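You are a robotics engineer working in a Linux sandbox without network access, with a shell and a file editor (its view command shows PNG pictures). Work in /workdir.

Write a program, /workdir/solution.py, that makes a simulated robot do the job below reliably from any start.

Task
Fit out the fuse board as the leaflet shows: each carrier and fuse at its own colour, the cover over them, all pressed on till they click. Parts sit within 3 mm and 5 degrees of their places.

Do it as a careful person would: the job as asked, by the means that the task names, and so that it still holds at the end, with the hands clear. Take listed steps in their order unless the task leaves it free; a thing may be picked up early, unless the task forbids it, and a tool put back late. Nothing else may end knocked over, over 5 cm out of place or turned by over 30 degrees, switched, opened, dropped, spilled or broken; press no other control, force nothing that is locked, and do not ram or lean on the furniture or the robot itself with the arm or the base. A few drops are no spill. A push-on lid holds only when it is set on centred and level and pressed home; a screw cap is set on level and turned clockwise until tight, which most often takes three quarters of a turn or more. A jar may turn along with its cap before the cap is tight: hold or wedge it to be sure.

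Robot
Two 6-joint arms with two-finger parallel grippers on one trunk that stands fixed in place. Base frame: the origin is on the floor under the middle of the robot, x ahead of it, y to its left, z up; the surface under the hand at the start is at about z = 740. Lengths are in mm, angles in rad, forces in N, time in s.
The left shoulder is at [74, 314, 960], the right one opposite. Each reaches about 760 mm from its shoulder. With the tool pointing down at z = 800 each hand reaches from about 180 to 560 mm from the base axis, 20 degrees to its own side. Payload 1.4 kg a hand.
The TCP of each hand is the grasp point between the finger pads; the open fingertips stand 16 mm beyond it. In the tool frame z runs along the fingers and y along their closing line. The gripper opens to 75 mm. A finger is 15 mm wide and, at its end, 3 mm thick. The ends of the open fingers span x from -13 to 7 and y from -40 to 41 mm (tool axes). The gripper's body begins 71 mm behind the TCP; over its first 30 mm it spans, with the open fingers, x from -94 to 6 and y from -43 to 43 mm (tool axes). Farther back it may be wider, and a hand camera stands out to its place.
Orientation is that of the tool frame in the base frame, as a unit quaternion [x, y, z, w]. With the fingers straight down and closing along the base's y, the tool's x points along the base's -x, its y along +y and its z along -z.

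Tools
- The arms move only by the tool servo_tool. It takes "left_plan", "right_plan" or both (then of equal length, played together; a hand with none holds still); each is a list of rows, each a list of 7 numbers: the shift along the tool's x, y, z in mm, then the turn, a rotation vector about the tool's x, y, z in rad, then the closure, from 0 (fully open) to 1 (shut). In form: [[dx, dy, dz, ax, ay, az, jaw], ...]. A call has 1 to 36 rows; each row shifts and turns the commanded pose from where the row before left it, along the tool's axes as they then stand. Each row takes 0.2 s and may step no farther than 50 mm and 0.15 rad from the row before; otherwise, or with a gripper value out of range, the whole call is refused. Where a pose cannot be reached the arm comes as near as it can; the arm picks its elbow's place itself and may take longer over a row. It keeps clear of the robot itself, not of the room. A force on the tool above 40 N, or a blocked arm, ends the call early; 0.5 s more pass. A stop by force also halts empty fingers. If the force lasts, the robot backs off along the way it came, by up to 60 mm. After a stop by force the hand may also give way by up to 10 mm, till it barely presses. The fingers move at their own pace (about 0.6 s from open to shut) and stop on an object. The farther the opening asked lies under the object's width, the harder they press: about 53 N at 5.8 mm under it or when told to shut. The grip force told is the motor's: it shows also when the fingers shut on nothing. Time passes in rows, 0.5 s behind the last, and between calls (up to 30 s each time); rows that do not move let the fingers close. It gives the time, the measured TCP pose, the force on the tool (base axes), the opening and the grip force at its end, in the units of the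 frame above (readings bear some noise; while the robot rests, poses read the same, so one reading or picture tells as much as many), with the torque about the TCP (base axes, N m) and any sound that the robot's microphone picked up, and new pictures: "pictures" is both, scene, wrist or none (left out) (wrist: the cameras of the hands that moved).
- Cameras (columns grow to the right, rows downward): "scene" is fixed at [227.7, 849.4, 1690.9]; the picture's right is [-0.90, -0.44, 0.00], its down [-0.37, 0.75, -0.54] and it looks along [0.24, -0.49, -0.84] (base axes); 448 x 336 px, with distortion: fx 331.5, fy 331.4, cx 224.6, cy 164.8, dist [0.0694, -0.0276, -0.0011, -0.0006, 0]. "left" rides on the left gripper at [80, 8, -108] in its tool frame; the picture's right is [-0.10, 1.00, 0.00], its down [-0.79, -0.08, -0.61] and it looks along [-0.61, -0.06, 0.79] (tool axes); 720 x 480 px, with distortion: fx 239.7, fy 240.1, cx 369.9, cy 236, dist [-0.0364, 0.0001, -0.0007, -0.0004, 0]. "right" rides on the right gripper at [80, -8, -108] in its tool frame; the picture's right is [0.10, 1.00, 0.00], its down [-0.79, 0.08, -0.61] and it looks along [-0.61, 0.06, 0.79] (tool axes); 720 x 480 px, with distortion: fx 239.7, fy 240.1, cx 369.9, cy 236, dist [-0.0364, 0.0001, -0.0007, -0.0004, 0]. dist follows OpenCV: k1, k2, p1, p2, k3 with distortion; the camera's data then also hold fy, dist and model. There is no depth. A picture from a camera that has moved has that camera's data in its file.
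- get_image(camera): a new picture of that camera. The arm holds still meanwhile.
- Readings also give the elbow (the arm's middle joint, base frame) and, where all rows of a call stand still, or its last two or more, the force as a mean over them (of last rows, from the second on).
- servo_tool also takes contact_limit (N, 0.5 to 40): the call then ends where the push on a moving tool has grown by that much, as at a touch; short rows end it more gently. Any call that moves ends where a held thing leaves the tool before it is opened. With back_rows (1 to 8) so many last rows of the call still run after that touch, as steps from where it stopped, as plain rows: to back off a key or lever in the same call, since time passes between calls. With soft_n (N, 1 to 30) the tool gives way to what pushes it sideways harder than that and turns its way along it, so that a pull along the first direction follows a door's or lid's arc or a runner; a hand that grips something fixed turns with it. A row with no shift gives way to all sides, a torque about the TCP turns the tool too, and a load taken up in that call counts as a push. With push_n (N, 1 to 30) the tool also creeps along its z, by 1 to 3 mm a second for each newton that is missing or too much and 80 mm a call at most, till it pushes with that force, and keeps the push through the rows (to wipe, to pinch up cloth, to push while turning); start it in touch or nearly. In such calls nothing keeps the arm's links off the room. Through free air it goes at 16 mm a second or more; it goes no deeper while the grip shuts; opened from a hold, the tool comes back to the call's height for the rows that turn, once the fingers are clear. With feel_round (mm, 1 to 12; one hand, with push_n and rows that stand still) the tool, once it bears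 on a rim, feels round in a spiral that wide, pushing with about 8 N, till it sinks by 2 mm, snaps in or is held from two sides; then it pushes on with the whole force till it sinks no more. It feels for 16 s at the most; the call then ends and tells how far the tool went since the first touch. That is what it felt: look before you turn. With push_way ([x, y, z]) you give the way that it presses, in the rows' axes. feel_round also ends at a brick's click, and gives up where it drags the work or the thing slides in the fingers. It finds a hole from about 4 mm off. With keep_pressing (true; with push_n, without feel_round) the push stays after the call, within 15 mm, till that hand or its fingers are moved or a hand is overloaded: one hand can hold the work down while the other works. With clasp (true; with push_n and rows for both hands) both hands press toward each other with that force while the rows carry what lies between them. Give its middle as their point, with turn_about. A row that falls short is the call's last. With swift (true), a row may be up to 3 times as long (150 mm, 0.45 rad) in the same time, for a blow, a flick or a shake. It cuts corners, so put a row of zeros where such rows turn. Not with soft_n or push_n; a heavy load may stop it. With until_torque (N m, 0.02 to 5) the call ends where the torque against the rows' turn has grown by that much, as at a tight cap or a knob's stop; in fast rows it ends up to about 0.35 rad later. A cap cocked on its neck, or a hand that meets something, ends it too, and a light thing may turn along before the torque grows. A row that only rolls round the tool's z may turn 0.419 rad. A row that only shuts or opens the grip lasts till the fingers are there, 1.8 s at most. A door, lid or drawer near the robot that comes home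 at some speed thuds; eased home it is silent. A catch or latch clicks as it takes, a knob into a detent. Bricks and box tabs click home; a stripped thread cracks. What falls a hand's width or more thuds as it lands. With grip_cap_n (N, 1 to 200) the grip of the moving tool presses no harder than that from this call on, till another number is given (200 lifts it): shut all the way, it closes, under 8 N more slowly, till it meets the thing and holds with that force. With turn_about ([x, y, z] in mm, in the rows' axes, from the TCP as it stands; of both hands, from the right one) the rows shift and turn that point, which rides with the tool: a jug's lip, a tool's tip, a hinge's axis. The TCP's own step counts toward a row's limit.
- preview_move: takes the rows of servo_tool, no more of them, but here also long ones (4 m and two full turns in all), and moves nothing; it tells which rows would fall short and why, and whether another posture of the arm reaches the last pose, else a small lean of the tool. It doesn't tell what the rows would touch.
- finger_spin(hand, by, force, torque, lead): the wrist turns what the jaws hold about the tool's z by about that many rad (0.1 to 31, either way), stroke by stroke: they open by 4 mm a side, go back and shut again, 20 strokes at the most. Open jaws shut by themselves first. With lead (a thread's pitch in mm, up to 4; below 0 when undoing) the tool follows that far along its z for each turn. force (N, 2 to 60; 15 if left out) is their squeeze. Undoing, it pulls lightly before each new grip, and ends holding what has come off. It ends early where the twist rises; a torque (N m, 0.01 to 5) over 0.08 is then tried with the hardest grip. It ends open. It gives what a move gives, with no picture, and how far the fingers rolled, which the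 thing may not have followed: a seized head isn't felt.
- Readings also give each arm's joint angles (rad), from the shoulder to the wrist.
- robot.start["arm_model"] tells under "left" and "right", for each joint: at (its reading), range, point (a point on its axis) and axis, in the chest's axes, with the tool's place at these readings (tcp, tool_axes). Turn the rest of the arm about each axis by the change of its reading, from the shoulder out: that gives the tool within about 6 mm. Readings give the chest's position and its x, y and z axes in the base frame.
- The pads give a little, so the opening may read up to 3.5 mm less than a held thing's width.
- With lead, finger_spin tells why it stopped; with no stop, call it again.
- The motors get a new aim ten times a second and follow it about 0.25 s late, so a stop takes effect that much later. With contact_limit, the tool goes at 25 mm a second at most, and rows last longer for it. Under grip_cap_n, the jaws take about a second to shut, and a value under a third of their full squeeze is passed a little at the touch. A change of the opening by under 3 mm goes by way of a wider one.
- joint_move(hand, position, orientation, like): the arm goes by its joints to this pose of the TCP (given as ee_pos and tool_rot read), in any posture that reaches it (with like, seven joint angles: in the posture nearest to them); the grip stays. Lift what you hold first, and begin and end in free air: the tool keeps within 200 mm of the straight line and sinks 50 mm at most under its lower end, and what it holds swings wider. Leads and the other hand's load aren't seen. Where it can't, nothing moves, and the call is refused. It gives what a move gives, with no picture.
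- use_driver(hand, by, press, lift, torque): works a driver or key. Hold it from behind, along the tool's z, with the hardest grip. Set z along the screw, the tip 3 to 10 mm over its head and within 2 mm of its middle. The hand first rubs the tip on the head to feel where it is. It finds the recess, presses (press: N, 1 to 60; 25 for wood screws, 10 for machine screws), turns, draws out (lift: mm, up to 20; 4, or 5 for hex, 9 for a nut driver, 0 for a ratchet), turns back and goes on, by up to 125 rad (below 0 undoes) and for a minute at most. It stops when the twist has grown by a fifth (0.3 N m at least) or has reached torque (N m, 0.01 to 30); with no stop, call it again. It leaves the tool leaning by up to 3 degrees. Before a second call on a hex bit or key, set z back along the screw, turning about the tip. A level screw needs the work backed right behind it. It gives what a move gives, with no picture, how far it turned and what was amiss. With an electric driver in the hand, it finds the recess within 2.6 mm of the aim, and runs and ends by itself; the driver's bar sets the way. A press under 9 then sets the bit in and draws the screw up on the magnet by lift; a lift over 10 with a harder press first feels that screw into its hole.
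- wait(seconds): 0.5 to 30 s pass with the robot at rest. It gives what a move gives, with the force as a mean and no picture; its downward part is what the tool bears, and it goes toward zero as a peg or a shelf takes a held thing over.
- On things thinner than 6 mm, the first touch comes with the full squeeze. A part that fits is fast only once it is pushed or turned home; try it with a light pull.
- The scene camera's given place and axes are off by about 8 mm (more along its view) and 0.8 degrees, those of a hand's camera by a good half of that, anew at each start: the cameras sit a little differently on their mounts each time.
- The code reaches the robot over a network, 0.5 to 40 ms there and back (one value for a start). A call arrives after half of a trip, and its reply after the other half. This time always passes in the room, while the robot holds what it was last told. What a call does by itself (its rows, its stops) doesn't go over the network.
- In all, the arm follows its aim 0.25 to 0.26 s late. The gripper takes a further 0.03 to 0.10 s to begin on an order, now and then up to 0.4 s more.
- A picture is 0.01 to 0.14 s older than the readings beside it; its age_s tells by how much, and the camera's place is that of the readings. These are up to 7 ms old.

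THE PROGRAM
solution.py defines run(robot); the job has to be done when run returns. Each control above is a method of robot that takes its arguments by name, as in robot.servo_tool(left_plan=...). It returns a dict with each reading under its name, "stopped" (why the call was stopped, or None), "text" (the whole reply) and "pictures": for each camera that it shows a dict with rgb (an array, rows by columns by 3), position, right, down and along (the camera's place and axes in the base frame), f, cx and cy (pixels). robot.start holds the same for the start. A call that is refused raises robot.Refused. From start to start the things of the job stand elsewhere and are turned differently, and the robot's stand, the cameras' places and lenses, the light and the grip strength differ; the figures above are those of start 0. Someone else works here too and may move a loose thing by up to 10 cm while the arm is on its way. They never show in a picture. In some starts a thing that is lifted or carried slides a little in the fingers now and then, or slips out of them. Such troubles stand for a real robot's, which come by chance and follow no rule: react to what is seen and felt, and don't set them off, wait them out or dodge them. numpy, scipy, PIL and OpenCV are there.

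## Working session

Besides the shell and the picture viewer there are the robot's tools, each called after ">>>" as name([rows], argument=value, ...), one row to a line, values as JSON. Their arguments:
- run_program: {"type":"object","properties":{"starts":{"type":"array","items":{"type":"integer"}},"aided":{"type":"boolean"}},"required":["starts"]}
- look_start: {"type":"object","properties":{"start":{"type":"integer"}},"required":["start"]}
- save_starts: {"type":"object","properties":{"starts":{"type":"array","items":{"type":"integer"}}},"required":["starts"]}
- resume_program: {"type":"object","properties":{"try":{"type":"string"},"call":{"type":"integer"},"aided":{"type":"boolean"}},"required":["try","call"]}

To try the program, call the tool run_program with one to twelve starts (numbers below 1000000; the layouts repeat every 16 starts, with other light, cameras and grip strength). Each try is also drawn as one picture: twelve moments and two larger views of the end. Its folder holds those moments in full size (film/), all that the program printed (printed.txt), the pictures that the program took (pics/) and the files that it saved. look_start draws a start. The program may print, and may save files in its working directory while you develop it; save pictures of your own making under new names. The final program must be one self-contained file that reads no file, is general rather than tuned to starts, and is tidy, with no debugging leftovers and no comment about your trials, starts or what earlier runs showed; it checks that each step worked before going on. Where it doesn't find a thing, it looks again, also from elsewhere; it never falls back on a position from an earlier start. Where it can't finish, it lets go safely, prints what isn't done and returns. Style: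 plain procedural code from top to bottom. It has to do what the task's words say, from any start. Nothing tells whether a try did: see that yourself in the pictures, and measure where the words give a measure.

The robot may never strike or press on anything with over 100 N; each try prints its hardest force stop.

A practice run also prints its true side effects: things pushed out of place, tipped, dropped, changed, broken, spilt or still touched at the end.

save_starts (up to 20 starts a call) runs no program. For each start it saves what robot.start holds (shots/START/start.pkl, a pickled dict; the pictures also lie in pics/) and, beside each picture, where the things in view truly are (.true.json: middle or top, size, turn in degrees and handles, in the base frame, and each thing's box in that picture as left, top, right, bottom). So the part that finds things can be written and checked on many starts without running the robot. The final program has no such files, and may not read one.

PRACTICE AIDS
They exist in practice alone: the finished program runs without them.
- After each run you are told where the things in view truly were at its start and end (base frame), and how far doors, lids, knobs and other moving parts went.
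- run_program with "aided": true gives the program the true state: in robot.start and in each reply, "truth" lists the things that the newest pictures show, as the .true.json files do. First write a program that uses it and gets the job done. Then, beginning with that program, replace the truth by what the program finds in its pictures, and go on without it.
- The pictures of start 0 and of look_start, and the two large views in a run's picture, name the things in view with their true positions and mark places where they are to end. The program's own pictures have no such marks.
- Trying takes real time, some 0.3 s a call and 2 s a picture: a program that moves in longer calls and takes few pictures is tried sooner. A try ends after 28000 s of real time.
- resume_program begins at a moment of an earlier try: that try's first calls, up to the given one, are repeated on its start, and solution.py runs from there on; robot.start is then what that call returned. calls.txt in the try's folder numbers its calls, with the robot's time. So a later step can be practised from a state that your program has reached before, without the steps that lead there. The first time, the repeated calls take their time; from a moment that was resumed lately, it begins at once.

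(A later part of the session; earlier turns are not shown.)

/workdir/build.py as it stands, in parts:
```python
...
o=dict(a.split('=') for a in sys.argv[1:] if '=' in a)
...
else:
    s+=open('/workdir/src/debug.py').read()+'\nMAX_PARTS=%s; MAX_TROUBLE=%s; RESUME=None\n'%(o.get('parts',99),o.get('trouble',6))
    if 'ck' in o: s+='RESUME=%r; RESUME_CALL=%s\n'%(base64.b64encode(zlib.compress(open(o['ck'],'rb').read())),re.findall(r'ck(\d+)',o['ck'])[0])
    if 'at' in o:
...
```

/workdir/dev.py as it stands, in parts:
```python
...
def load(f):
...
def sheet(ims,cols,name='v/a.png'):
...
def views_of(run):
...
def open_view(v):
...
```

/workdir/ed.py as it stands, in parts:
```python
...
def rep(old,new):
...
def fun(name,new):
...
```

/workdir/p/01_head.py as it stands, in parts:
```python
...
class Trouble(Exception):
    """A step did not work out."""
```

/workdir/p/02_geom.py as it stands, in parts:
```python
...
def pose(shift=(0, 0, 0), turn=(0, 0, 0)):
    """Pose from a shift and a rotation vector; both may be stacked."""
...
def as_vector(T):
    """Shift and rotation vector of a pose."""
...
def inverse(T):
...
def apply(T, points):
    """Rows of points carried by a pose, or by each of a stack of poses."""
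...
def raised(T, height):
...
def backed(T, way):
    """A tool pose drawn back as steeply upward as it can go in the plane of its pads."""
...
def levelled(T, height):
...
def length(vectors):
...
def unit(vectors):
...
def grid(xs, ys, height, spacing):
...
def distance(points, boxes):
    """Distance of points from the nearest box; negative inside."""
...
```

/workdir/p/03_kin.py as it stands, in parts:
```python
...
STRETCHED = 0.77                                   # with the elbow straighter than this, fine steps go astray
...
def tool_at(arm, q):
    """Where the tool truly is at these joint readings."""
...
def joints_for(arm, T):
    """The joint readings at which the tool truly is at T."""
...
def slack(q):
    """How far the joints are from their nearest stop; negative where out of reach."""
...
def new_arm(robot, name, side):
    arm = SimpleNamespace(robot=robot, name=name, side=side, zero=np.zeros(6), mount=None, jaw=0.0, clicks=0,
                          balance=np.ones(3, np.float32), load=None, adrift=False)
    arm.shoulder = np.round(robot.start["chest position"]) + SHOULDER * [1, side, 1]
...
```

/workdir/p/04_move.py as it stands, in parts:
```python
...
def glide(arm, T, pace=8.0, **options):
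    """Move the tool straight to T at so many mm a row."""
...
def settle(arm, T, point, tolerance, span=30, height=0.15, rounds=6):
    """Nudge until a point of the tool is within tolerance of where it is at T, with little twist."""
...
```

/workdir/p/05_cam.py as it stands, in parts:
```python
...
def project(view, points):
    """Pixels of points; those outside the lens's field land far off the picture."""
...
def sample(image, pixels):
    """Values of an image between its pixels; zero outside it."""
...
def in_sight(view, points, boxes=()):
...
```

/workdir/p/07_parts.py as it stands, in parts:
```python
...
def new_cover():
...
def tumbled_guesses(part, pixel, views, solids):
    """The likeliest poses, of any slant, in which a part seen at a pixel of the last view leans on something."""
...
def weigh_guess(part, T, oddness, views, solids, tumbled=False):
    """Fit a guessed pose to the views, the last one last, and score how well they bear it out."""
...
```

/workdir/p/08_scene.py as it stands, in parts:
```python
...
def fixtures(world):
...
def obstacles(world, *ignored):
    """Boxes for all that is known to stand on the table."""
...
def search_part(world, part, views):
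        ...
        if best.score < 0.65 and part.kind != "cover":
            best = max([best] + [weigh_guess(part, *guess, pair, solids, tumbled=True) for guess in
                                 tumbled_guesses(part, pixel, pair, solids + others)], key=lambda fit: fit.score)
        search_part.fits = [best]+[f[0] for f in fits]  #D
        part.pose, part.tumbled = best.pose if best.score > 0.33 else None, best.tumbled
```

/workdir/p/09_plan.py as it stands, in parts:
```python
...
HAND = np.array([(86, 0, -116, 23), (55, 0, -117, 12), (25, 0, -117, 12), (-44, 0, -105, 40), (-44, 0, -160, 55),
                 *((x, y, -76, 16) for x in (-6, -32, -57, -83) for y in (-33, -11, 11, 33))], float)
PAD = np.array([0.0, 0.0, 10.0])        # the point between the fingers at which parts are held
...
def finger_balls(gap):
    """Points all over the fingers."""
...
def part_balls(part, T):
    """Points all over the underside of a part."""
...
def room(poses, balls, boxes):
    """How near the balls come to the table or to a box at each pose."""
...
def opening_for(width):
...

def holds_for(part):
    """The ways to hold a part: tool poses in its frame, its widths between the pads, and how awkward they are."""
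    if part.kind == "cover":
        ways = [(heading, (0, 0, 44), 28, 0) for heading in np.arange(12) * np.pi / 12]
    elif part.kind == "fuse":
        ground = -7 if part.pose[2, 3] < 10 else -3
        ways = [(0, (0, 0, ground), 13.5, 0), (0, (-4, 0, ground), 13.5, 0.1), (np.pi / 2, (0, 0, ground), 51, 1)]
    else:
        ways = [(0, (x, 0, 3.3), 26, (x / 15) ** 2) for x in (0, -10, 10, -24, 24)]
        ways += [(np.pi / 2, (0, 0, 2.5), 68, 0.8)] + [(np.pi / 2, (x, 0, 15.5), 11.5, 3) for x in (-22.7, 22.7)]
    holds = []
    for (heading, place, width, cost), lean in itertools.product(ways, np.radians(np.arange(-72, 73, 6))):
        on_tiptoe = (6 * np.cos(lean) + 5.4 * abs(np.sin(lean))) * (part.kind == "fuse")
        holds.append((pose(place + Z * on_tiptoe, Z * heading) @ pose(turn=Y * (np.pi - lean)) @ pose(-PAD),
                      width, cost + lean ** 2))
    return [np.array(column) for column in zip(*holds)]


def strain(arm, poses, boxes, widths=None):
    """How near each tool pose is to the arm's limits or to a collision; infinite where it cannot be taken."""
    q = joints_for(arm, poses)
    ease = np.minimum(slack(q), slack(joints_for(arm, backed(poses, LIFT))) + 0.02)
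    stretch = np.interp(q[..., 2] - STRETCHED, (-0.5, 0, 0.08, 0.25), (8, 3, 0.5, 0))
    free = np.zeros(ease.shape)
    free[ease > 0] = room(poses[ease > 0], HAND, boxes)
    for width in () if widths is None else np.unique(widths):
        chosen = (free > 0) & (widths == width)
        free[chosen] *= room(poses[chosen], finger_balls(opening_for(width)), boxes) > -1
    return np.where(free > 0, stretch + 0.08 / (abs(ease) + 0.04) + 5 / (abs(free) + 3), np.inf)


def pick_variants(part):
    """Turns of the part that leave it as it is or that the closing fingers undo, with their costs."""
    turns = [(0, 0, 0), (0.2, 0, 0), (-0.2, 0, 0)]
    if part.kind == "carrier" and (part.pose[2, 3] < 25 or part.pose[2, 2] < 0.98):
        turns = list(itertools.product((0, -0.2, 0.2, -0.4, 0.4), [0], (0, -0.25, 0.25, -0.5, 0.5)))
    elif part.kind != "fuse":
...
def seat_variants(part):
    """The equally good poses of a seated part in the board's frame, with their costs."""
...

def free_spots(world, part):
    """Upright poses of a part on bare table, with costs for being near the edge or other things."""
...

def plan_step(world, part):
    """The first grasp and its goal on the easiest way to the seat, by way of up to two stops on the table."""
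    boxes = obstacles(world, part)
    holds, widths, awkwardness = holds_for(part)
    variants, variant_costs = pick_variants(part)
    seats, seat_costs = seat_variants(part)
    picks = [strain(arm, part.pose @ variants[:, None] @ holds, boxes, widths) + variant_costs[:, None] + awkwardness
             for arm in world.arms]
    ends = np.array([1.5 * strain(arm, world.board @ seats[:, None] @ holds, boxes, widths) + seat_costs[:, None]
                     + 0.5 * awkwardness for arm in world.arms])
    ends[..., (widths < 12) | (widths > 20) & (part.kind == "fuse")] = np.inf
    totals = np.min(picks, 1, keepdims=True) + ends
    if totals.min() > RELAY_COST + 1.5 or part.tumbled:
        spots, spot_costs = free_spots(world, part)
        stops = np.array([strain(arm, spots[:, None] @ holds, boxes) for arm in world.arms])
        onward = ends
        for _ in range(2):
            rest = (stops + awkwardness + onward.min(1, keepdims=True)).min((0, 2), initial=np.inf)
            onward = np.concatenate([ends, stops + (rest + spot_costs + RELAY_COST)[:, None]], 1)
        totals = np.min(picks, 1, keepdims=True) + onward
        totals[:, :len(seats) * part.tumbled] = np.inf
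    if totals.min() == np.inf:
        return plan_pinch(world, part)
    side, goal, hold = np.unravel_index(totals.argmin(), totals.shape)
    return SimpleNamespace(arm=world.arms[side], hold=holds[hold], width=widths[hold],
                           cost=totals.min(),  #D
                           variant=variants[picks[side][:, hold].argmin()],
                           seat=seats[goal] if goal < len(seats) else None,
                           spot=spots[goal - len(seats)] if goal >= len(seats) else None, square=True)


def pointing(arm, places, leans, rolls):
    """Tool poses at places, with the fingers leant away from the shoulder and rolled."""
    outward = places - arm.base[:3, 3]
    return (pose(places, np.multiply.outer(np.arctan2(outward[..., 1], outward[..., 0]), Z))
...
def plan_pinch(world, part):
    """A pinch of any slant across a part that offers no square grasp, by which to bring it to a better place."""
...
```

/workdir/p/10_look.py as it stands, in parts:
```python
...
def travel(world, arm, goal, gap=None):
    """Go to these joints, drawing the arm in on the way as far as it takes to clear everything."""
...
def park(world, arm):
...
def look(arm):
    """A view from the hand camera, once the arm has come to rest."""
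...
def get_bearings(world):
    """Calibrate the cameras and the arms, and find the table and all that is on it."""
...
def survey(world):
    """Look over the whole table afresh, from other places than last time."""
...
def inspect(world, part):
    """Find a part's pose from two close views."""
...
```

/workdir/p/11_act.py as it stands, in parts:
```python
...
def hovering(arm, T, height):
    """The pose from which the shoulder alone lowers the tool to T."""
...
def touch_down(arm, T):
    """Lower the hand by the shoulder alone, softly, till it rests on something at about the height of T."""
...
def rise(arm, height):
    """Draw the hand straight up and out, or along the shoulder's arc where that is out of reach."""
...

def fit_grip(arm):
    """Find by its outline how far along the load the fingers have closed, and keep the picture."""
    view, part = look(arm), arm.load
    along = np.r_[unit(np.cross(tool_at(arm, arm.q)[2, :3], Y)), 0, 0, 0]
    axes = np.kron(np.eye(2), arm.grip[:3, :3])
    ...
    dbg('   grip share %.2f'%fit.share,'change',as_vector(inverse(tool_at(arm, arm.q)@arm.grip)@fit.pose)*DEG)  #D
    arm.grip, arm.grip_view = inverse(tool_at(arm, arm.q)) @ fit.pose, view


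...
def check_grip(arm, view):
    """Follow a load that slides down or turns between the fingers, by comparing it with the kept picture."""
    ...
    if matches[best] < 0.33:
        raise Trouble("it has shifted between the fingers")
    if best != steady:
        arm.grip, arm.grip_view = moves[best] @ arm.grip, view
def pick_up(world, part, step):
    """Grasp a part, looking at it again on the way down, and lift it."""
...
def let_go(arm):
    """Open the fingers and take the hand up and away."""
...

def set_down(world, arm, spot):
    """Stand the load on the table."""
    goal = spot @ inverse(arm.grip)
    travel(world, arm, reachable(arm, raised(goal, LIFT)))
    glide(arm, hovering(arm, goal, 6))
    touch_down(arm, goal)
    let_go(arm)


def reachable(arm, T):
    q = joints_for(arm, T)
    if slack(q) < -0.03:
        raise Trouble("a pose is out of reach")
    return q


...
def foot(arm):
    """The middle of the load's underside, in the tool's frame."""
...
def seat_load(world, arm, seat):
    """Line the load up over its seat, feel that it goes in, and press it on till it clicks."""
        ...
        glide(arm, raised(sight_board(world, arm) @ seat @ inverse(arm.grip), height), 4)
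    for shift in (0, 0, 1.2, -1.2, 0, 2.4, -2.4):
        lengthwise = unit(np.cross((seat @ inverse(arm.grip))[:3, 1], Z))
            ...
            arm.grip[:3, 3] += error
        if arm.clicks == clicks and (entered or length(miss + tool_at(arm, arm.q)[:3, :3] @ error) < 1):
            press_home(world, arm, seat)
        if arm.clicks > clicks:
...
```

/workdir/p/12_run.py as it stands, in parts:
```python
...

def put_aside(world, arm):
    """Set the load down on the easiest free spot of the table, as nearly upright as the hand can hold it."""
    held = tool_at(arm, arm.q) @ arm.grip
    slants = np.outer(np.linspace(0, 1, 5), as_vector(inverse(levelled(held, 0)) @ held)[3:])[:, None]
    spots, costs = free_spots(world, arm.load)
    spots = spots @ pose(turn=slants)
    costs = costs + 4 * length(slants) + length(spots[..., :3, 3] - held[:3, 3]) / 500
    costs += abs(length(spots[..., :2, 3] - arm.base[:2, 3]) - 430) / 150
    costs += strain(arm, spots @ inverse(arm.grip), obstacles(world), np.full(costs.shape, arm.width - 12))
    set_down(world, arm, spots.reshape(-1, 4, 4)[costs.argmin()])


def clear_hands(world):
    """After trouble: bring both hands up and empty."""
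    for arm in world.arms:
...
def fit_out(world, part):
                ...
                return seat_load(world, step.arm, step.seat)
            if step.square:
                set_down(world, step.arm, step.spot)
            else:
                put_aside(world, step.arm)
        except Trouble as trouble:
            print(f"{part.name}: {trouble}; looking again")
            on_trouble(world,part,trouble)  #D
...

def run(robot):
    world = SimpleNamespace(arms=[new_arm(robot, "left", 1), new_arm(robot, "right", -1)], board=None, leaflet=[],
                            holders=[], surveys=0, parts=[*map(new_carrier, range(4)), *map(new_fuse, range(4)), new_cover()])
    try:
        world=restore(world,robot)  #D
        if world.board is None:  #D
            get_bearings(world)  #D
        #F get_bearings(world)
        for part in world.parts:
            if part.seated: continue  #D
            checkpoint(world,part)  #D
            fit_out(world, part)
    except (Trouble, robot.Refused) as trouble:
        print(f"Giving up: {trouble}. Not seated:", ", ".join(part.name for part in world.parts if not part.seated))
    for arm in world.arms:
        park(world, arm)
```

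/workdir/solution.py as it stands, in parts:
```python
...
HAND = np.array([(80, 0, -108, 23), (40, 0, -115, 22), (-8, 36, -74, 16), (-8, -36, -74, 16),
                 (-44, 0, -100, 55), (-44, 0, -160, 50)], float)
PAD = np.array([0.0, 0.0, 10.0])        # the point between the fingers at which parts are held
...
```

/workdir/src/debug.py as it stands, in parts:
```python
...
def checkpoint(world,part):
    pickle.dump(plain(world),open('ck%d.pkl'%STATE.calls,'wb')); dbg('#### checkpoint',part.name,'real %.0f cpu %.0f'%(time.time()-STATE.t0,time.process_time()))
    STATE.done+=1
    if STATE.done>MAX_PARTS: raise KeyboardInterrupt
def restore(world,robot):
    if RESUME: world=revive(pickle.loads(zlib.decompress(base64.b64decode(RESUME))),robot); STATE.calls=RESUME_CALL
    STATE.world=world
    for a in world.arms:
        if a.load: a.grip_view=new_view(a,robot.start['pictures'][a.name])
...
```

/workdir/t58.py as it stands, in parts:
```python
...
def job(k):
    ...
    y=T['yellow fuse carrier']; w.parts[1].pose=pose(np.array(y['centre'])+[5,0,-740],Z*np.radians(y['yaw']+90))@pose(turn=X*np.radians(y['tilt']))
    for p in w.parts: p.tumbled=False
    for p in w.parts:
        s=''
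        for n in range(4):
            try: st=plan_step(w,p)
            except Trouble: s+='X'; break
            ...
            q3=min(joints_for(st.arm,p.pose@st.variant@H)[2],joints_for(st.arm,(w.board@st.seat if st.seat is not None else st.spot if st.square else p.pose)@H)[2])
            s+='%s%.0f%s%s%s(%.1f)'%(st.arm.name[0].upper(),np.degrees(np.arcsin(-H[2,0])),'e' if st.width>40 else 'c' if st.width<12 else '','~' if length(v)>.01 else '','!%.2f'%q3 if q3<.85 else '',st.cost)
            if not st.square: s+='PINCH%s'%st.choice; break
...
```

View /workdir/v/a.png

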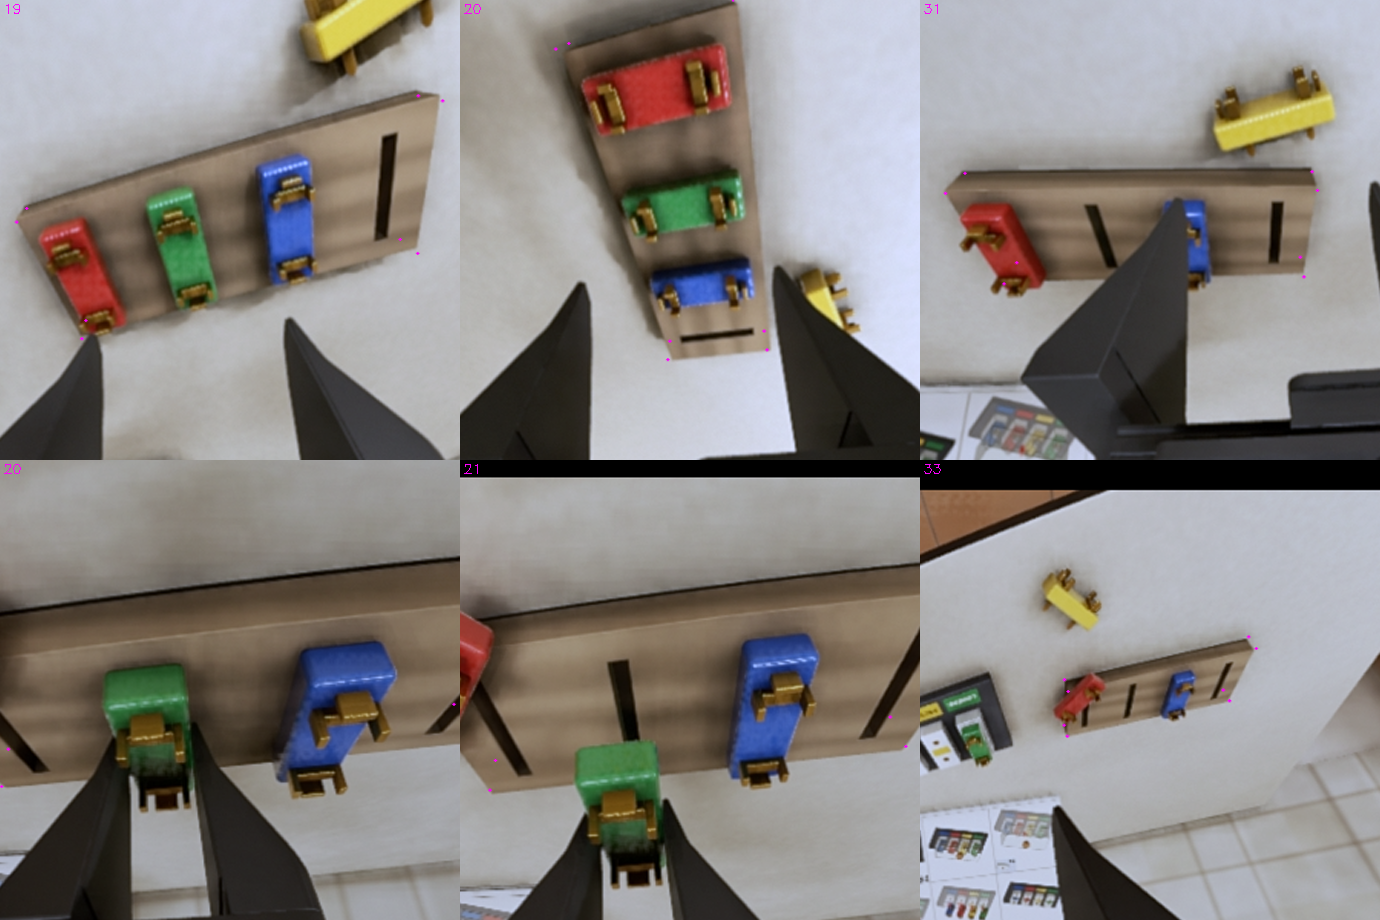

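```bash
cd /workdir && cat > t65.py <<'E'
from dev import *
best=[]
for r in ('036_start2','037_start3','036_start1'):
    V=views_of(r)
    for i,v in V.items():
        if not v.world.leaflet: continue
        T,h=v.world.leaflet[0]; P=apply(T,[(-h[0],y,z) for y in np.linspace(-200,200,9) for z in np.linspace(-140,140,7)])
        open_view(v); s=in_sight(v,P).mean(); u=project(v,P); best.append((s**3*cv2.contourArea(cv2.convexHull(np.float32(u))),r,i,v))
best.sort(key=lambda b:-b[0]); ims=[]
for s,r,i,v in best[:2]:
    T,h=v.world.leaflet[0]; g=grid((-240,240),(-170,170),0,.7); P=apply(T,np.dstack([g[...,2]-h[0]+3,-g[...,0],-g[...,1]]))
    ims.append(np.uint8(np.clip(sample(v.rgb,project(v,P)),0,255))); print(r,i)
sheet(ims,2)
E
python3 t65.py; for d in runs/03[0-7]*; do awk '/==/{k=$4; if($3=="cover")k="cover"; l=$0; sub(/.*lean/,"",l); sub(/ x .*/,"",l)} /grip share/{printf "%s%s:%s  ", substr(k,1,2),l,$4}' $d/dev.txt; done | sed 's/ width /w/g'; echo; grep -v nudge runs/037_start3/dev.txt | cut -c1-260 | head -40
```

```text
037_start3 10
036_start1 98
ca 18w26:0.62  ca 12w26:0.81  ca 12w26:1.00  fu 12w14:0.81  fu 12w14:0.62  fu 12w14:0.63  fu 6w14:1.00  fu 6w14:0.03  fu 12w14:0.79  fu 12w14:0.69  fu 12w14:0.58  fu 6w14:0.55  fu 0w14:0.62  fu 0w14:0.65  fu -6w14:0.67  fu 6w14:0.65  co 24w28:0.96  ca 6w26:0.77  ca 12w26:0.97  ca 36w26:0.90  ca 36w26:0.85  ca 18w26:0.84  ca 24w26:1.00  ca 24w26:0.83  ca 18w26:0.88  ca 18w26:0.68  ca 12w26:1.00  ca 12w26:1.00  ca 12w26:0.97  ca 12w26:0.84  ca 18w26:0.75  ca 30w26:0.72  ca 18w26:0.97  ca 6w26:0.49  ca 12w26:0.75  ca 12w26:0.72  ca 24w26:0.97  ca 48w68:0.88  ca 48w68:0.82  ca 18w26:0.94  ca 6w26:0.77  ca 12w26:0.84  ca 42w26:0.96  ca -24w26:0.78  ca -24w26:0.69  ca 24w26:0.88  ca 24w26:0.90  ca -42w68:0.60  ca 54w12:0.57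  ca 60w68:0.57  ca 12w26:0.97  ca 5w29:0.20  ca 9w29:0.88  ca 54w26:0.90  ca 18w26:0.88  ca 8w29:0.14  ca 6w26:0.97  ca -42w68:0.94  ca 0w29:0.17  
36/17 #### checkpoint green carrier real 120 cpu 21
40/19 == green carrier [465.1 433.6  29. ] tilt 0 score [0.77, 0.77] left lean 54 width 26 x 0 cost 2.4  seat roll 0 
43/21    track 0.74 [-0.4 -0.4 -0.1  0.  -0.1 -0.9]
47/22    track 0.83 [-5.5  1.6 -1.   0.3  0.2 -1.4]
50/24    track 0.72 [ 0.1  1.5  0.3  0.5  0.1 -1.8]
53/25    track 0.68 [ 0.   1.6 -0.2  0.5  0.  -2.4]
63/25 at grasp [ 0.2 -0.7  0.4 -0.4  0.4  0.4] pad [469.3 427.4  30.9] F [0.8, -0.2, -1.9] gap 44.1   
64/25 shut pad [470.6 429.8  31.5] F [0.1, 0.0, 0.4] gap 25.5   
65/26    grip share 0.90 change [-0.9 -0.8  0.  -0.1  0.   0.1]
69/28    SLIDE [0. 0.] 0.50 0.50
69/28   off seat [-7.4 -0.  32.3  0.3  1.1 -0.6] true [-9.5  0.1 32.3] yaw 1 tilt 2 board 220 0.91 [2.4 3.1 0.6]
71/29    SLIDE [0. 0.] 0.48 0.48
71/29   off seat [-3.7  0.9 14.7  0.7  1.  -0.6] true [-7.1  1.5 15.3] yaw 0 tilt 3 board 207 0.87 [2.7 3.7 0.6]
76/30    SLIDE [0. 0.] 0.43 0.43
76/30   off seat [ 1.8 -1.5 19.9 -0.2 -0.7 -0.2] true [-0.6 -1.4 20.3] yaw 1 tilt 1 board 206 0.88 [1.7 3.7 0.9]
78/31    SLIDE [0. 0.] 0.44 0.44
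78/31   off seat [ 1.  -0.8 19.  -0.  -0.4 -0.2] true [-1.3 -0.2 19.3] yaw 1 tilt 1 board 207 0.89 [1.4 3.3 0.8]
82/33    SLIDE [0. 0.] 0.44 0.44
82/33   off seat [ 0.2 -0.1 14.   0.3 -0.1 -0.1] true [-2.3  0.1 14.3] yaw 1 tilt 2 board 197 0.85 [-0.8  2.8 -1.4]
82/33 landed [ 0.3  0.1 -0. ] corrected [ 0.3  0.1 -0. ]
83/33    >> servo_tool stopped in row 4 (left hand): the arm was blocked; the commanded pose is now the measured one 
83/33 push pad [674.7 113.9  59.2] F [6.6, -3.0, 0.7] gap 25.5 stopped in row 4 (left hand): the arm was blocked; the commanded pose is now the measured one  ['stops so far: 1', 'stopped in row 4 (left hand): the arm was blocked; the commanded pose is now the 
84/33 press pad [679.1 114.2  48.9] F [-12.6, 1.8, 17.4] gap 25.3   ['stops so far: 1']
86/34    SLIDE [0.5 2.9] 0.24 0.41
86/34 !! green carrier the board is no longer where it was [None, None]
87/34 Traceback (most recent call last):
  File "solution.py", line 1628, in run
    try: _run(Counted(robot))
         ~~~~^^^^^^^^^^^^^^^^
  File "solution.py", line 1565, in run
    fit_out(world, part)
    ~~~~~~~^^^^^^^^^^^^^
  File "solution.py", line 1533, in fit_out
    clear_hands(world)
    ~~~~~~~~~~~^^^^^^^
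  File "solution.py", line 1522, in clear_hands
    put_aside(world, arm)
    ~~~~~~~~~^^^^^^^^^^^^
  File "solution.py", line 1513, in put_aside
    costs += strain(arm, spots @ inverse(arm.grip), obstacles(world), np.full(costs.shape, arm.width - 12))
```

View /workdir/v/a.png

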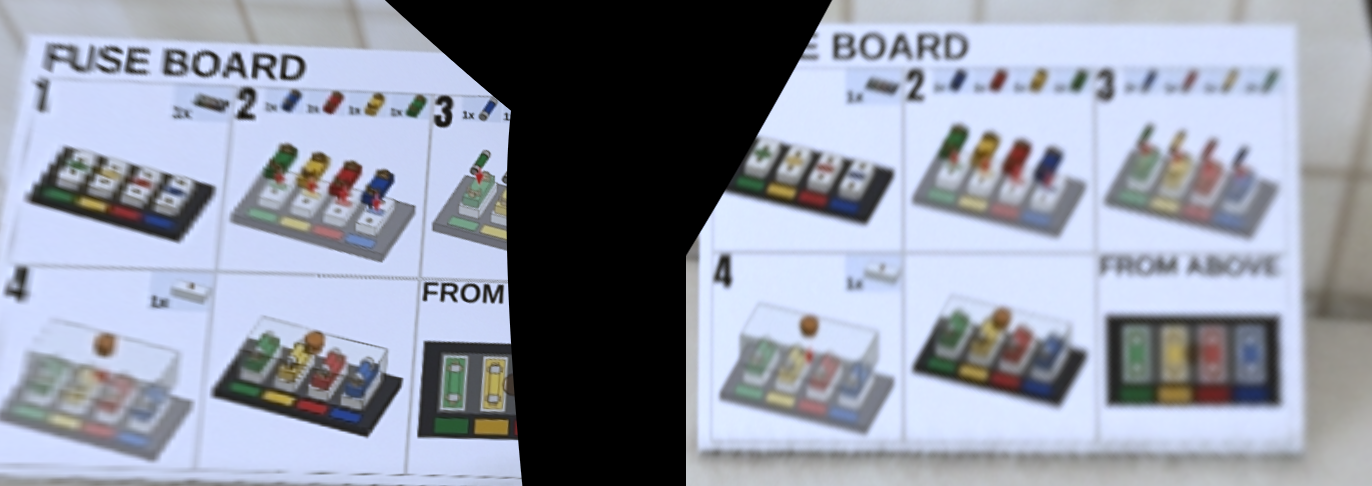

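```bash
cd /workdir && cat > e9.py <<'E'
from ed import *
# tumbled
rep('''            best = max([best] + [weigh_guess(part, *guess, pair, solids, tumbled=True) for guess in
                                 tumbled_guesses(part, pixel, pair, solids + others)], key=lambda fit: fit.score)
''','''            leaning = max([best] + [weigh_guess(part, *guess, pair, solids, tumbled=True) for guess in
                                    tumbled_guesses(part, pixel, pair, solids + others)], key=lambda fit: fit.score)
            if length((abs(leaning.pose[2]) - abs(best.pose[2])) / [0.25, 0.25, 0.25, 7]) > 1:
                best = leaning
''')
fun('holds_for','''
def holds_for(part):
    """The ways to hold a part: tool poses in its frame, its widths between the pads, and how awkward they are."""
    if part.kind == "cover":
        ways = [(heading, (0, 0, 44), 28, 0) for heading in np.arange(12) * np.pi / 12]
    elif part.kind == "fuse":
        ground = -7 if part.pose[2, 3] < 10 else -3
        ways = [(0, (0, 0, ground), 13.5, 0), (0, (-4, 0, ground), 13.5, 0.1), (np.pi / 2, (0, 0, ground), 51, 1)]
    else:
        ways = [(0, (x, 0, 3.3), 26, (x / 15) ** 2) for x in (0, -10, 10, -24, 24)] + [(np.pi / 2, (0, 0, 2.5), 68, 0.8)]
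    holds = []
    for heading, place, width, cost in ways:
        for lean in np.radians(range(-180, 180, 6) if width == 68 else range(-66, 67, 6)):
            on_tiptoe = (6 * np.cos(lean) + 5.4 * abs(np.sin(lean))) * (part.kind == "fuse")
            holds.append((pose(place + Z * on_tiptoe, Z * heading) @ pose(turn=Y * (np.pi - lean)) @ pose(-PAD), width, cost))
    return [np.array(column) for column in zip(*holds)]
''')
fun('strain','''
def strain(arm, poses, boxes, widths=None):
    """How near each tool pose is to the arm's limits or to a collision; infinite where it cannot be taken."""
    q = joints_for(arm, poses)
    ease = np.minimum(slack(q), slack(joints_for(arm, backed(poses, LIFT))) + 0.02)
    stretch = np.interp(q[..., 2] - STRETCHED, (-0.5, 0, 0.08, 0.25), (8, 3, 0.5, 0))
    free, chosen = np.zeros(ease.shape), (ease > 0) & (abs(poses[..., 2, 1]) < 0.75) & (poses[..., 2, 2] < 0)
    free[chosen] = room(poses[chosen], HAND, boxes)
    for width in () if widths is None else np.unique(widths):
        chosen = (free > 0) & (widths == width)
        free[chosen] *= room(poses[chosen], finger_balls(opening_for(width)), boxes) > -1
    return np.where(free > 0, stretch + 0.08 / (abs(ease) + 0.04) + 5 / (abs(free) + 3) + 1 + poses[..., 2, 2], np.inf)


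def blindness(arm, poses):
    """The cost of tool poses at which the camera sees the fingertips from low down."""
    return np.interp(poses[..., 2, :3] @ unit(arm.mount[:3, 3] - PAD), (0, 0.6), (1, 0))
''')
rep('''                 *((x, y, -76, 16) for x''','''                 (-92, 0, -54, 4), *((x, y, -76, 16) for x''')
fun('free_spots','''
def free_spots(world, part, rests):
    """Poses of a part on bare table, in pairs that look alike, with costs for being near the edge or other things."""
    places = pose(grid((230, 600), (-160, 620), 0, 35).reshape(-1, 1, 3), np.outer(np.arange(6) * np.pi / 6, Z))
    outline = apply(raised(places, 10 + part.rests[0][2]), part_balls(part, np.eye(4))[:, :3])
    margin = np.minimum(distance(outline, obstacles(world, part)), -0.6 * distance(outline, [world.table])).min(-1)
    ways = np.vstack([pose(Z * height, X * roll) @ HALF_TURNS for roll, _, height in rests])
    return (places[margin > 12, None] @ ways).reshape(-1, 4, 4), np.repeat(15 / margin[margin > 12], len(ways))
''')
fun('plan_step','''
def plan_step(world, part):
    """The first grasp and its goal on the easiest way to the seat, by way of up to three stops on the table."""
    holds, widths, awkwardness = holds_for(part)
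    variants, variant_costs = pick_variants(part)
    seats, seat_costs = seat_variants(part)
    first, last = part.pose @ variants[:, None] @ holds, world.board @ seats[:, None] @ holds
    picks = np.array([strain(arm, first, obstacles(world), widths) + blindness(arm, first) + variant_costs[:, None]
                      + awkwardness for arm in world.arms])
    ends = np.array([1.5 * strain(arm, last, obstacles(world, part), widths) + blindness(arm, last) + seat_costs[:, None]
                     + 0.5 * awkwardness for arm in world.arms])
    picks[:, 2:, widths == 68] = ends[..., widths == 51] = np.inf
    totals = picks.min(1, keepdims=True) + ends
    if totals.min() > RELAY_COST + 1.5 or part.tumbled:
        rests = part.rests[:1] + [(-np.pi / 2, 0, 13), (np.pi / 2, 0, 13)] * bool(part.kind == "carrier" and part.pose[2, 2] < 0.8)
        spots, spot_costs = free_spots(world, part, rests)
        bulks = fixtures(world) + [(other.pose, other.half + 14) for other in world.parts
                                   if other is not part and other.pose is not None]
        stops = np.array([strain(arm, spots[:, None] @ holds, bulks) for arm in world.arms])
        again, onward = stops + blindness(world.arms[0], spots[:, None] @ holds) + awkwardness, ends
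        for _ in range(3):
            rest = (again + onward.min(1, keepdims=True)).min((0, 2)).reshape(-1, 2).min(1).repeat(2)
            onward = np.concatenate([ends, stops + (rest + spot_costs + RELAY_COST)[:, None]], 1)
        totals = picks.min(1, keepdims=True) + onward
        totals[:, :len(seats) * part.tumbled] = np.inf
    if totals.min() == np.inf:
        return plan_pinch(world, part)
    side, goal, hold = np.unravel_index(totals.argmin(), totals.shape)
    return SimpleNamespace(arm=world.arms[side], hold=holds[hold], width=widths[hold],
                           cost=totals.min(),  #D
                           variant=variants[picks[side, :, hold].argmin()],
                           seat=seats[goal] if goal < len(seats) else None,
                           spot=spots[goal - len(seats)] if goal >= len(seats) else None, square=True)
''')
rep('''    arm.grip, arm.grip_view = inverse(tool_at(arm, arm.q)) @ fit.pose, view
''','''    if fit.share < 0.35:
        raise Trouble("it sits askew between the fingers")
    arm.grip, arm.grip_view = inverse(tool_at(arm, arm.q)) @ fit.pose, view
''')
rep('''def fit_grip(arm):
    """Find by its outline how far along the load the fingers have closed, and keep the picture."""
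    view, part = look(arm), arm.load
''','''def fit_grip(arm, view):
    """Find by its outline how far along the load the fingers have closed, and keep the picture."""
    part = arm.load
''')
rep('''        raise Trouble("it has shifted between the fingers")
    if best != steady:''','''        fit_grip(arm, view)
    elif best != steady:''')
rep('''    fit_grip(arm)
    rise(arm, LIFT)
    check_grip(arm, look(arm))
''','''    if step.square:
        fit_grip(arm, look(arm))
    rise(arm, LIFT)
    if step.square:
        check_grip(arm, look(arm))
''')
rep('''        fit_grip(arm)
''','''        fit_grip(arm, look(arm))
''')
fun('set_down','''
def set_down(world, arm, spot):
    """Stand the load on the table: feel for its height, and straighten the load before letting go."""
    goal = spot @ inverse(arm.grip)
    travel(world, arm, reachable(arm, raised(goal, LIFT)))
    glide(arm, hovering(arm, goal, 7))
    touch_down(arm, goal)
    dbg('   down',apply(tool_at(arm, arm.q) - goal, [PAD])[0],as_vector(inverse(spot)@tool_at(arm, arm.q)@arm.grip)[3:]*57.3)  #D
    goal[:3, 3] += apply(tool_at(arm, arm.q) - goal, [foot(arm)])[0]
    if arm.load.kind == "carrier" and spot[2, 2] > 0.99:
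        glide(arm, raised(goal, 0.5))
        settle(arm, goal, foot(arm), 1.0, span=100, height=1, rounds=4)
    dbg('   straight',apply(tool_at(arm, arm.q) - goal, [foot(arm)])[0],as_vector(inverse(spot)@tool_at(arm, arm.q)@arm.grip)[3:]*57.3)  #D
    let_go(arm)
''')
rep('''    for shift in (0, 0, 1.2, -1.2, 0, 2.4, -2.4):''','''    for shift in (0, 0, 1.2, -1.2, 2.4, -2.4, 0, 3.6, -3.6):''')
rep('''        if arm.clicks == clicks and (entered or length(miss + tool_at(arm, arm.q)[:3, :3] @ error) < 1):
''','''        centred = part.kind != "carrier" and length(miss + tool_at(arm, arm.q)[:3, :3] @ error) < 1
        if arm.clicks == clicks and (entered or centred):
''')
fun('put_aside','''
def put_aside(world, arm):
    """Set the load down on the easiest free spot of the table, as nearly upright as the hand can hold it."""
    held = tool_at(arm, arm.q) @ arm.grip
    slants = np.outer(np.linspace(0, 1, 5), as_vector(inverse(levelled(held, 0)) @ held)[3:])[:, None]
    drops = np.array([0, 12, 30]).reshape(-1, 1, 1)
    spots, costs = free_spots(world, arm.load, arm.load.rests[:1])
    spots = raised(spots @ pose(turn=slants), drops)
    costs = costs + drops / 3 + 4 * length(slants) + length(spots[..., :3, 3] - held[:3, 3]) / 500
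    costs += abs(length(spots[..., :2, 3] - arm.base[:2, 3]) - 430) / 150
    costs += strain(arm, spots @ inverse(arm.grip), obstacles(world), np.full(costs.shape, arm.width - 12))
    dbg('   aside',costs.min().round(1),np.unravel_index(costs.argmin(),costs.shape)[:2]*np.ones(2),spots.reshape(-1, 4, 4)[costs.argmin(),:3,3])  #D
    set_down(world, arm, spots.reshape(-1, 4, 4)[costs.argmin()])
''')
fun('fit_out','''
def bring_to_seat(world, part):
    """Bring one part to its seat, looking afresh whenever something goes wrong."""
    misses = 0
    for _ in range(8):
        try:
            if world.troubled:
                clear_hands(world)
                survey(world)
            world.troubled = False
            checkpoint(world,part)  #D
            inspect(world, part)
            step = plan_pinch(world, part) if misses % 3 == 2 else plan_step(world, part)
            show_step(world,part,step)  #D
            misses += 1
            pick_up(world, part, step)
            misses = 0
            if step.seat is not None:
                seat_load(world, step.arm, step.seat)
            elif step.square:
                set_down(world, step.arm, step.spot)
            else:
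                put_aside(world, step.arm)
        except Trouble as trouble:
            print(f"{part.name}: {trouble}; looking again")
            on_trouble(world,part,trouble)  #D
            world.troubled = True
        if part.seated:
            return


def fit_out(world, kind):
    """Seat all parts of one kind, the farthest seats first; one that will not go on is tried again after the rest."""
    parts = sorted((part for part in world.parts if part.kind == kind),
                   key=lambda part: -min(length((world.board @ part.seat - arm.base)[:3, 3]) for arm in world.arms))
    parts=only(parts)  #D
    for part in parts * 3:
        if not part.seated:
            bring_to_seat(world, part)
    if not all(part.seated for part in parts):
        raise Trouble(f"a {kind} could not be seated")
''')
fun('run','''
def run(robot):
    world = SimpleNamespace(arms=[new_arm(robot, "left", 1), new_arm(robot, "right", -1)], board=None, leaflet=[], holders=[],
                            parts=[*map(new_carrier, range(4)), *map(new_fuse, range(4)), new_cover()],
                            surveys=0, troubled=False)
    try:
        world=restore(world,robot)  #D
        if world.board is None:  #D
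            get_bearings(world)  #D
        #F get_bearings(world)
        for kind in ("carrier", "fuse", "cover"):
            fit_out(world, kind)
    except (Trouble, robot.Refused) as trouble:
        print(f"Giving up: {trouble}. Not seated:", ", ".join(part.name for part in world.parts if not part.seated))
    for _ in range(3):
        try:
            clear_hands(world)
            for arm in world.arms:
                park(world, arm)
            return
        except (Trouble, robot.Refused) as trouble:
            print(f"While taking the hands away: {trouble}")
''')
rep('''load=None, adrift=False)''','''load=None, adrift=False, parked=False)''')
rep('''    STATE.done+=1
    if STATE.done>MAX_PARTS: raise KeyboardInterrupt
''','''    if sum(p.seated for p in world.parts)-STATE.done>=MAX_PARTS or STATE.calls>MAX_CALLS: raise KeyboardInterrupt
def only(parts): return [p for p in parts if not ONLY or p.colour[0]+p.kind[:2] in ONLY.split(',') or p.kind in ONLY.split(',')]
''')
rep('''    STATE.world=world
''','''    STATE.world=world; STATE.done=sum(p.seated for p in world.parts); world.troubled=False
''')
s=open('build.py').read()
s=s.replace("RESUME=None\\n'%(o.get('parts',99),o.get('trouble',6))","RESUME=None; ONLY=%r; MAX_CALLS=%s\\n'%(o.get('parts',99),o.get('trouble',6),o.get('only'),o.get('calls',900))")
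open('build.py','w').write(s)
s=open('t58.py').read()
s=s.replace("    for p in w.parts:\n        s=''","    for p in sorted(w.parts,key=lambda p:(['carrier','fuse','cover'].index(p.kind),-min(length((w.board @ p.seat - arm.base)[:3, 3]) for arm in w.arms))):\n        s=p.colour[0]+':'")
s=s.replace("s+='%s%.0f%s%s%s(%.1f)'%(st.arm.name[0].upper(),np.degrees(np.arcsin(-H[2,0])),","G=(w.board@st.seat if st.seat is not None else st.spot if st.square else p.pose)@H; l1,l2=[round(np.degrees(np.arcsin(-A[2,0]))) for A in (p.pose@st.variant@H,G)]\n            s+='%s%s%s%s%s(%.1f)'%(st.arm.name[0].upper(),l1 if abs(l1-l2)<4 else '%d>%d'%(l1,l2),")
open('t58.py','w').write(s)
E
python3 e9.py && time python3 t58.py
```

```text
3 g:L54(4.5) y:L32!0.65(7.8)PINCH[26.    3.    1.12  0.95] r:L42(2.4) b:L48(3.1) g:L42>38(3.4) y:R12(5.5)L36>32(2.7) r:L36(2.1) b:L48(3.4) b:R48(6.5)L42(2.3) 6
1 b:L24(1.3) r:L18(0.7) y:L54e(5.6) g:L18(0.7) b:L18(0.9) r:L12(0.6) y:L24(1.2) g:L6(0.5) b:L42(2.5) 6
2 b:L30(1.4) r:L24(1.0) y:L18(0.6) g:L24(1.0) b:R30(2.6) r:L24(0.9) y:R6(3.5)L18(0.6) g:L42(2.7) b:R60(3.7) 6
4 b:L42e(4.1) r:L6(0.6) y:L6(0.5) g:L23(0.9) b:R18(3.8)L6(1.0) r:L0(0.7) y:R30>25(2.6) g:R30(2.3) b:L54(3.7) 12
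8 g:L12(0.5) y:L18(0.8) r:L12(0.5) b:L12(0.5) g:L18(0.6) y:L0(1.7) r:L-6(1.4) b:L0(0.7) b:L30(1.3) 5
5 b:L36e(3.2) r:L36(2.1) y:L6e!0.74(11.1)L-36>54e(3.9) g:L18(0.7) b:R18(4.2)L18(1.4) r:L18(1.1) y:R6(3.4)L18(0.7) g:L30(1.3) b:R66(4.1) 15
9 b:L18(0.6) r:L12(0.5) y:L48>-42e(3.8) g:L12(0.6) b:L12(0.8) r:L12(0.7) y:R-12(1.5) g:L-6(0.8) b:L35(1.9) 9
6 g:L31(1.4) y:L24(1.0) r:L18(0.7) b:L12(0.6) g:R17(1.4) y:R24(2.1) r:L18(0.6) b:L42(3.1) b:R42(2.5) 12
10 b:L42(6.2)L24e(2.1) r:L6(0.7) y:L32!0.73(7.5)PINCH[26.    3.    1.12  0.95] g:L6(0.5) b:L12(1.1) r:L6(0.7) y:R12(3.5)L12(0.6) g:L5(0.5) b:L48(3.1) 12
12 g:L18(0.6) y:L24(1.3) r:L12(0.6) b:L12(0.6) g:R18(1.5) y:L36(2.1) r:L12(0.6) b:L48(3.4) b:R49(2.8) 5
11 b:L24(0.9) g:L12(0.5) r:L12(0.5) y:L42e!0.81(11.4)L48>-42e(4.4) b:L12(0.6) g:L30(1.3) r:L12(0.5) y:L12(0.5) b:L66!0.75(7.5) 7
13 g:L42e(4.1) y:L52~(6.3) r:L24(1.4) b:L-42>48e(13.0)L-6e(8.0)L48>-42e(6.6)L18(0.7) g:L36>32(2.9) y:L24(1.5) r:L18(0.9) b:R18(1.5) b:R60(4.1) 10
14 g:L24(0.9) y:L36(2.2) r:L18(0.6) b:L12(0.5) g:R29(1.5) y:R30(2.0) r:L18(0.7) b:L6(0.7) b:R41(2.2) 7
15 g:L6(0.5) y:L24(1.4) r:L5(0.5) b:L6(0.5) g:L-7(0.6) y:L-5(0.7) r:L6(0.5) b:L-1(0.5) b:L48(3.1) 11
real	1m9.607s
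user	2m1.578s
sys	0m1.956s
```

```bash
cd /workdir && cat > e9.py <<'E'
from ed import *
rep('''                     + 0.5 * awkwardness for arm in world.arms])''','''                     + 0.5 * awkwardness + np.interp(length((last - arm.base)[..., :2, 3]), (520, 720), (0, 8))
                     for arm in world.arms])''')
E
python3 e9.py && python3 t58.py 2 5 6 11 12 13 | sed 's/.* g:[LR][^:]* b:\([^:]*\)$/\1/' ; python3 build.py trouble=5 calls=650
```

```text
R60(9.6) 8
R48(5.5)L24(0.8) 19
6 g:L31(2.6) y:L24(1.3) r:L18(0.7) b:L12(0.6) g:L29(2.6) y:R18(3.8)L18(1.1) r:L18(0.6) b:L42(3.1) b:R36(4.4)L18(0.9) 15
11 b:L24(0.9) g:L12(0.5) r:L12(0.5) y:L42e!0.81(11.4)L48>-42e(4.4) b:L12(0.6) g:L30(1.3) r:L12(0.5) y:L12(0.5) b:L66!0.75(7.5) 7
12 g:L18(0.6) y:L24(1.3) r:L12(0.6) b:L12(0.6) g:L36(2.1) y:L36(2.1) r:L12(0.6) b:L48(3.4) b:L60(3.9) 5
13 g:L42e(8.0) y:L52~(8.4) r:L24(1.5) b:L-42>48e(13.0)L-6e(8.0)L48>-42e(6.6)L18(0.7) g:L36>32(6.7) y:L24(3.5) r:L18(1.1) b:L48(3.1) b:R60(9.6) 11
1676 lines
```

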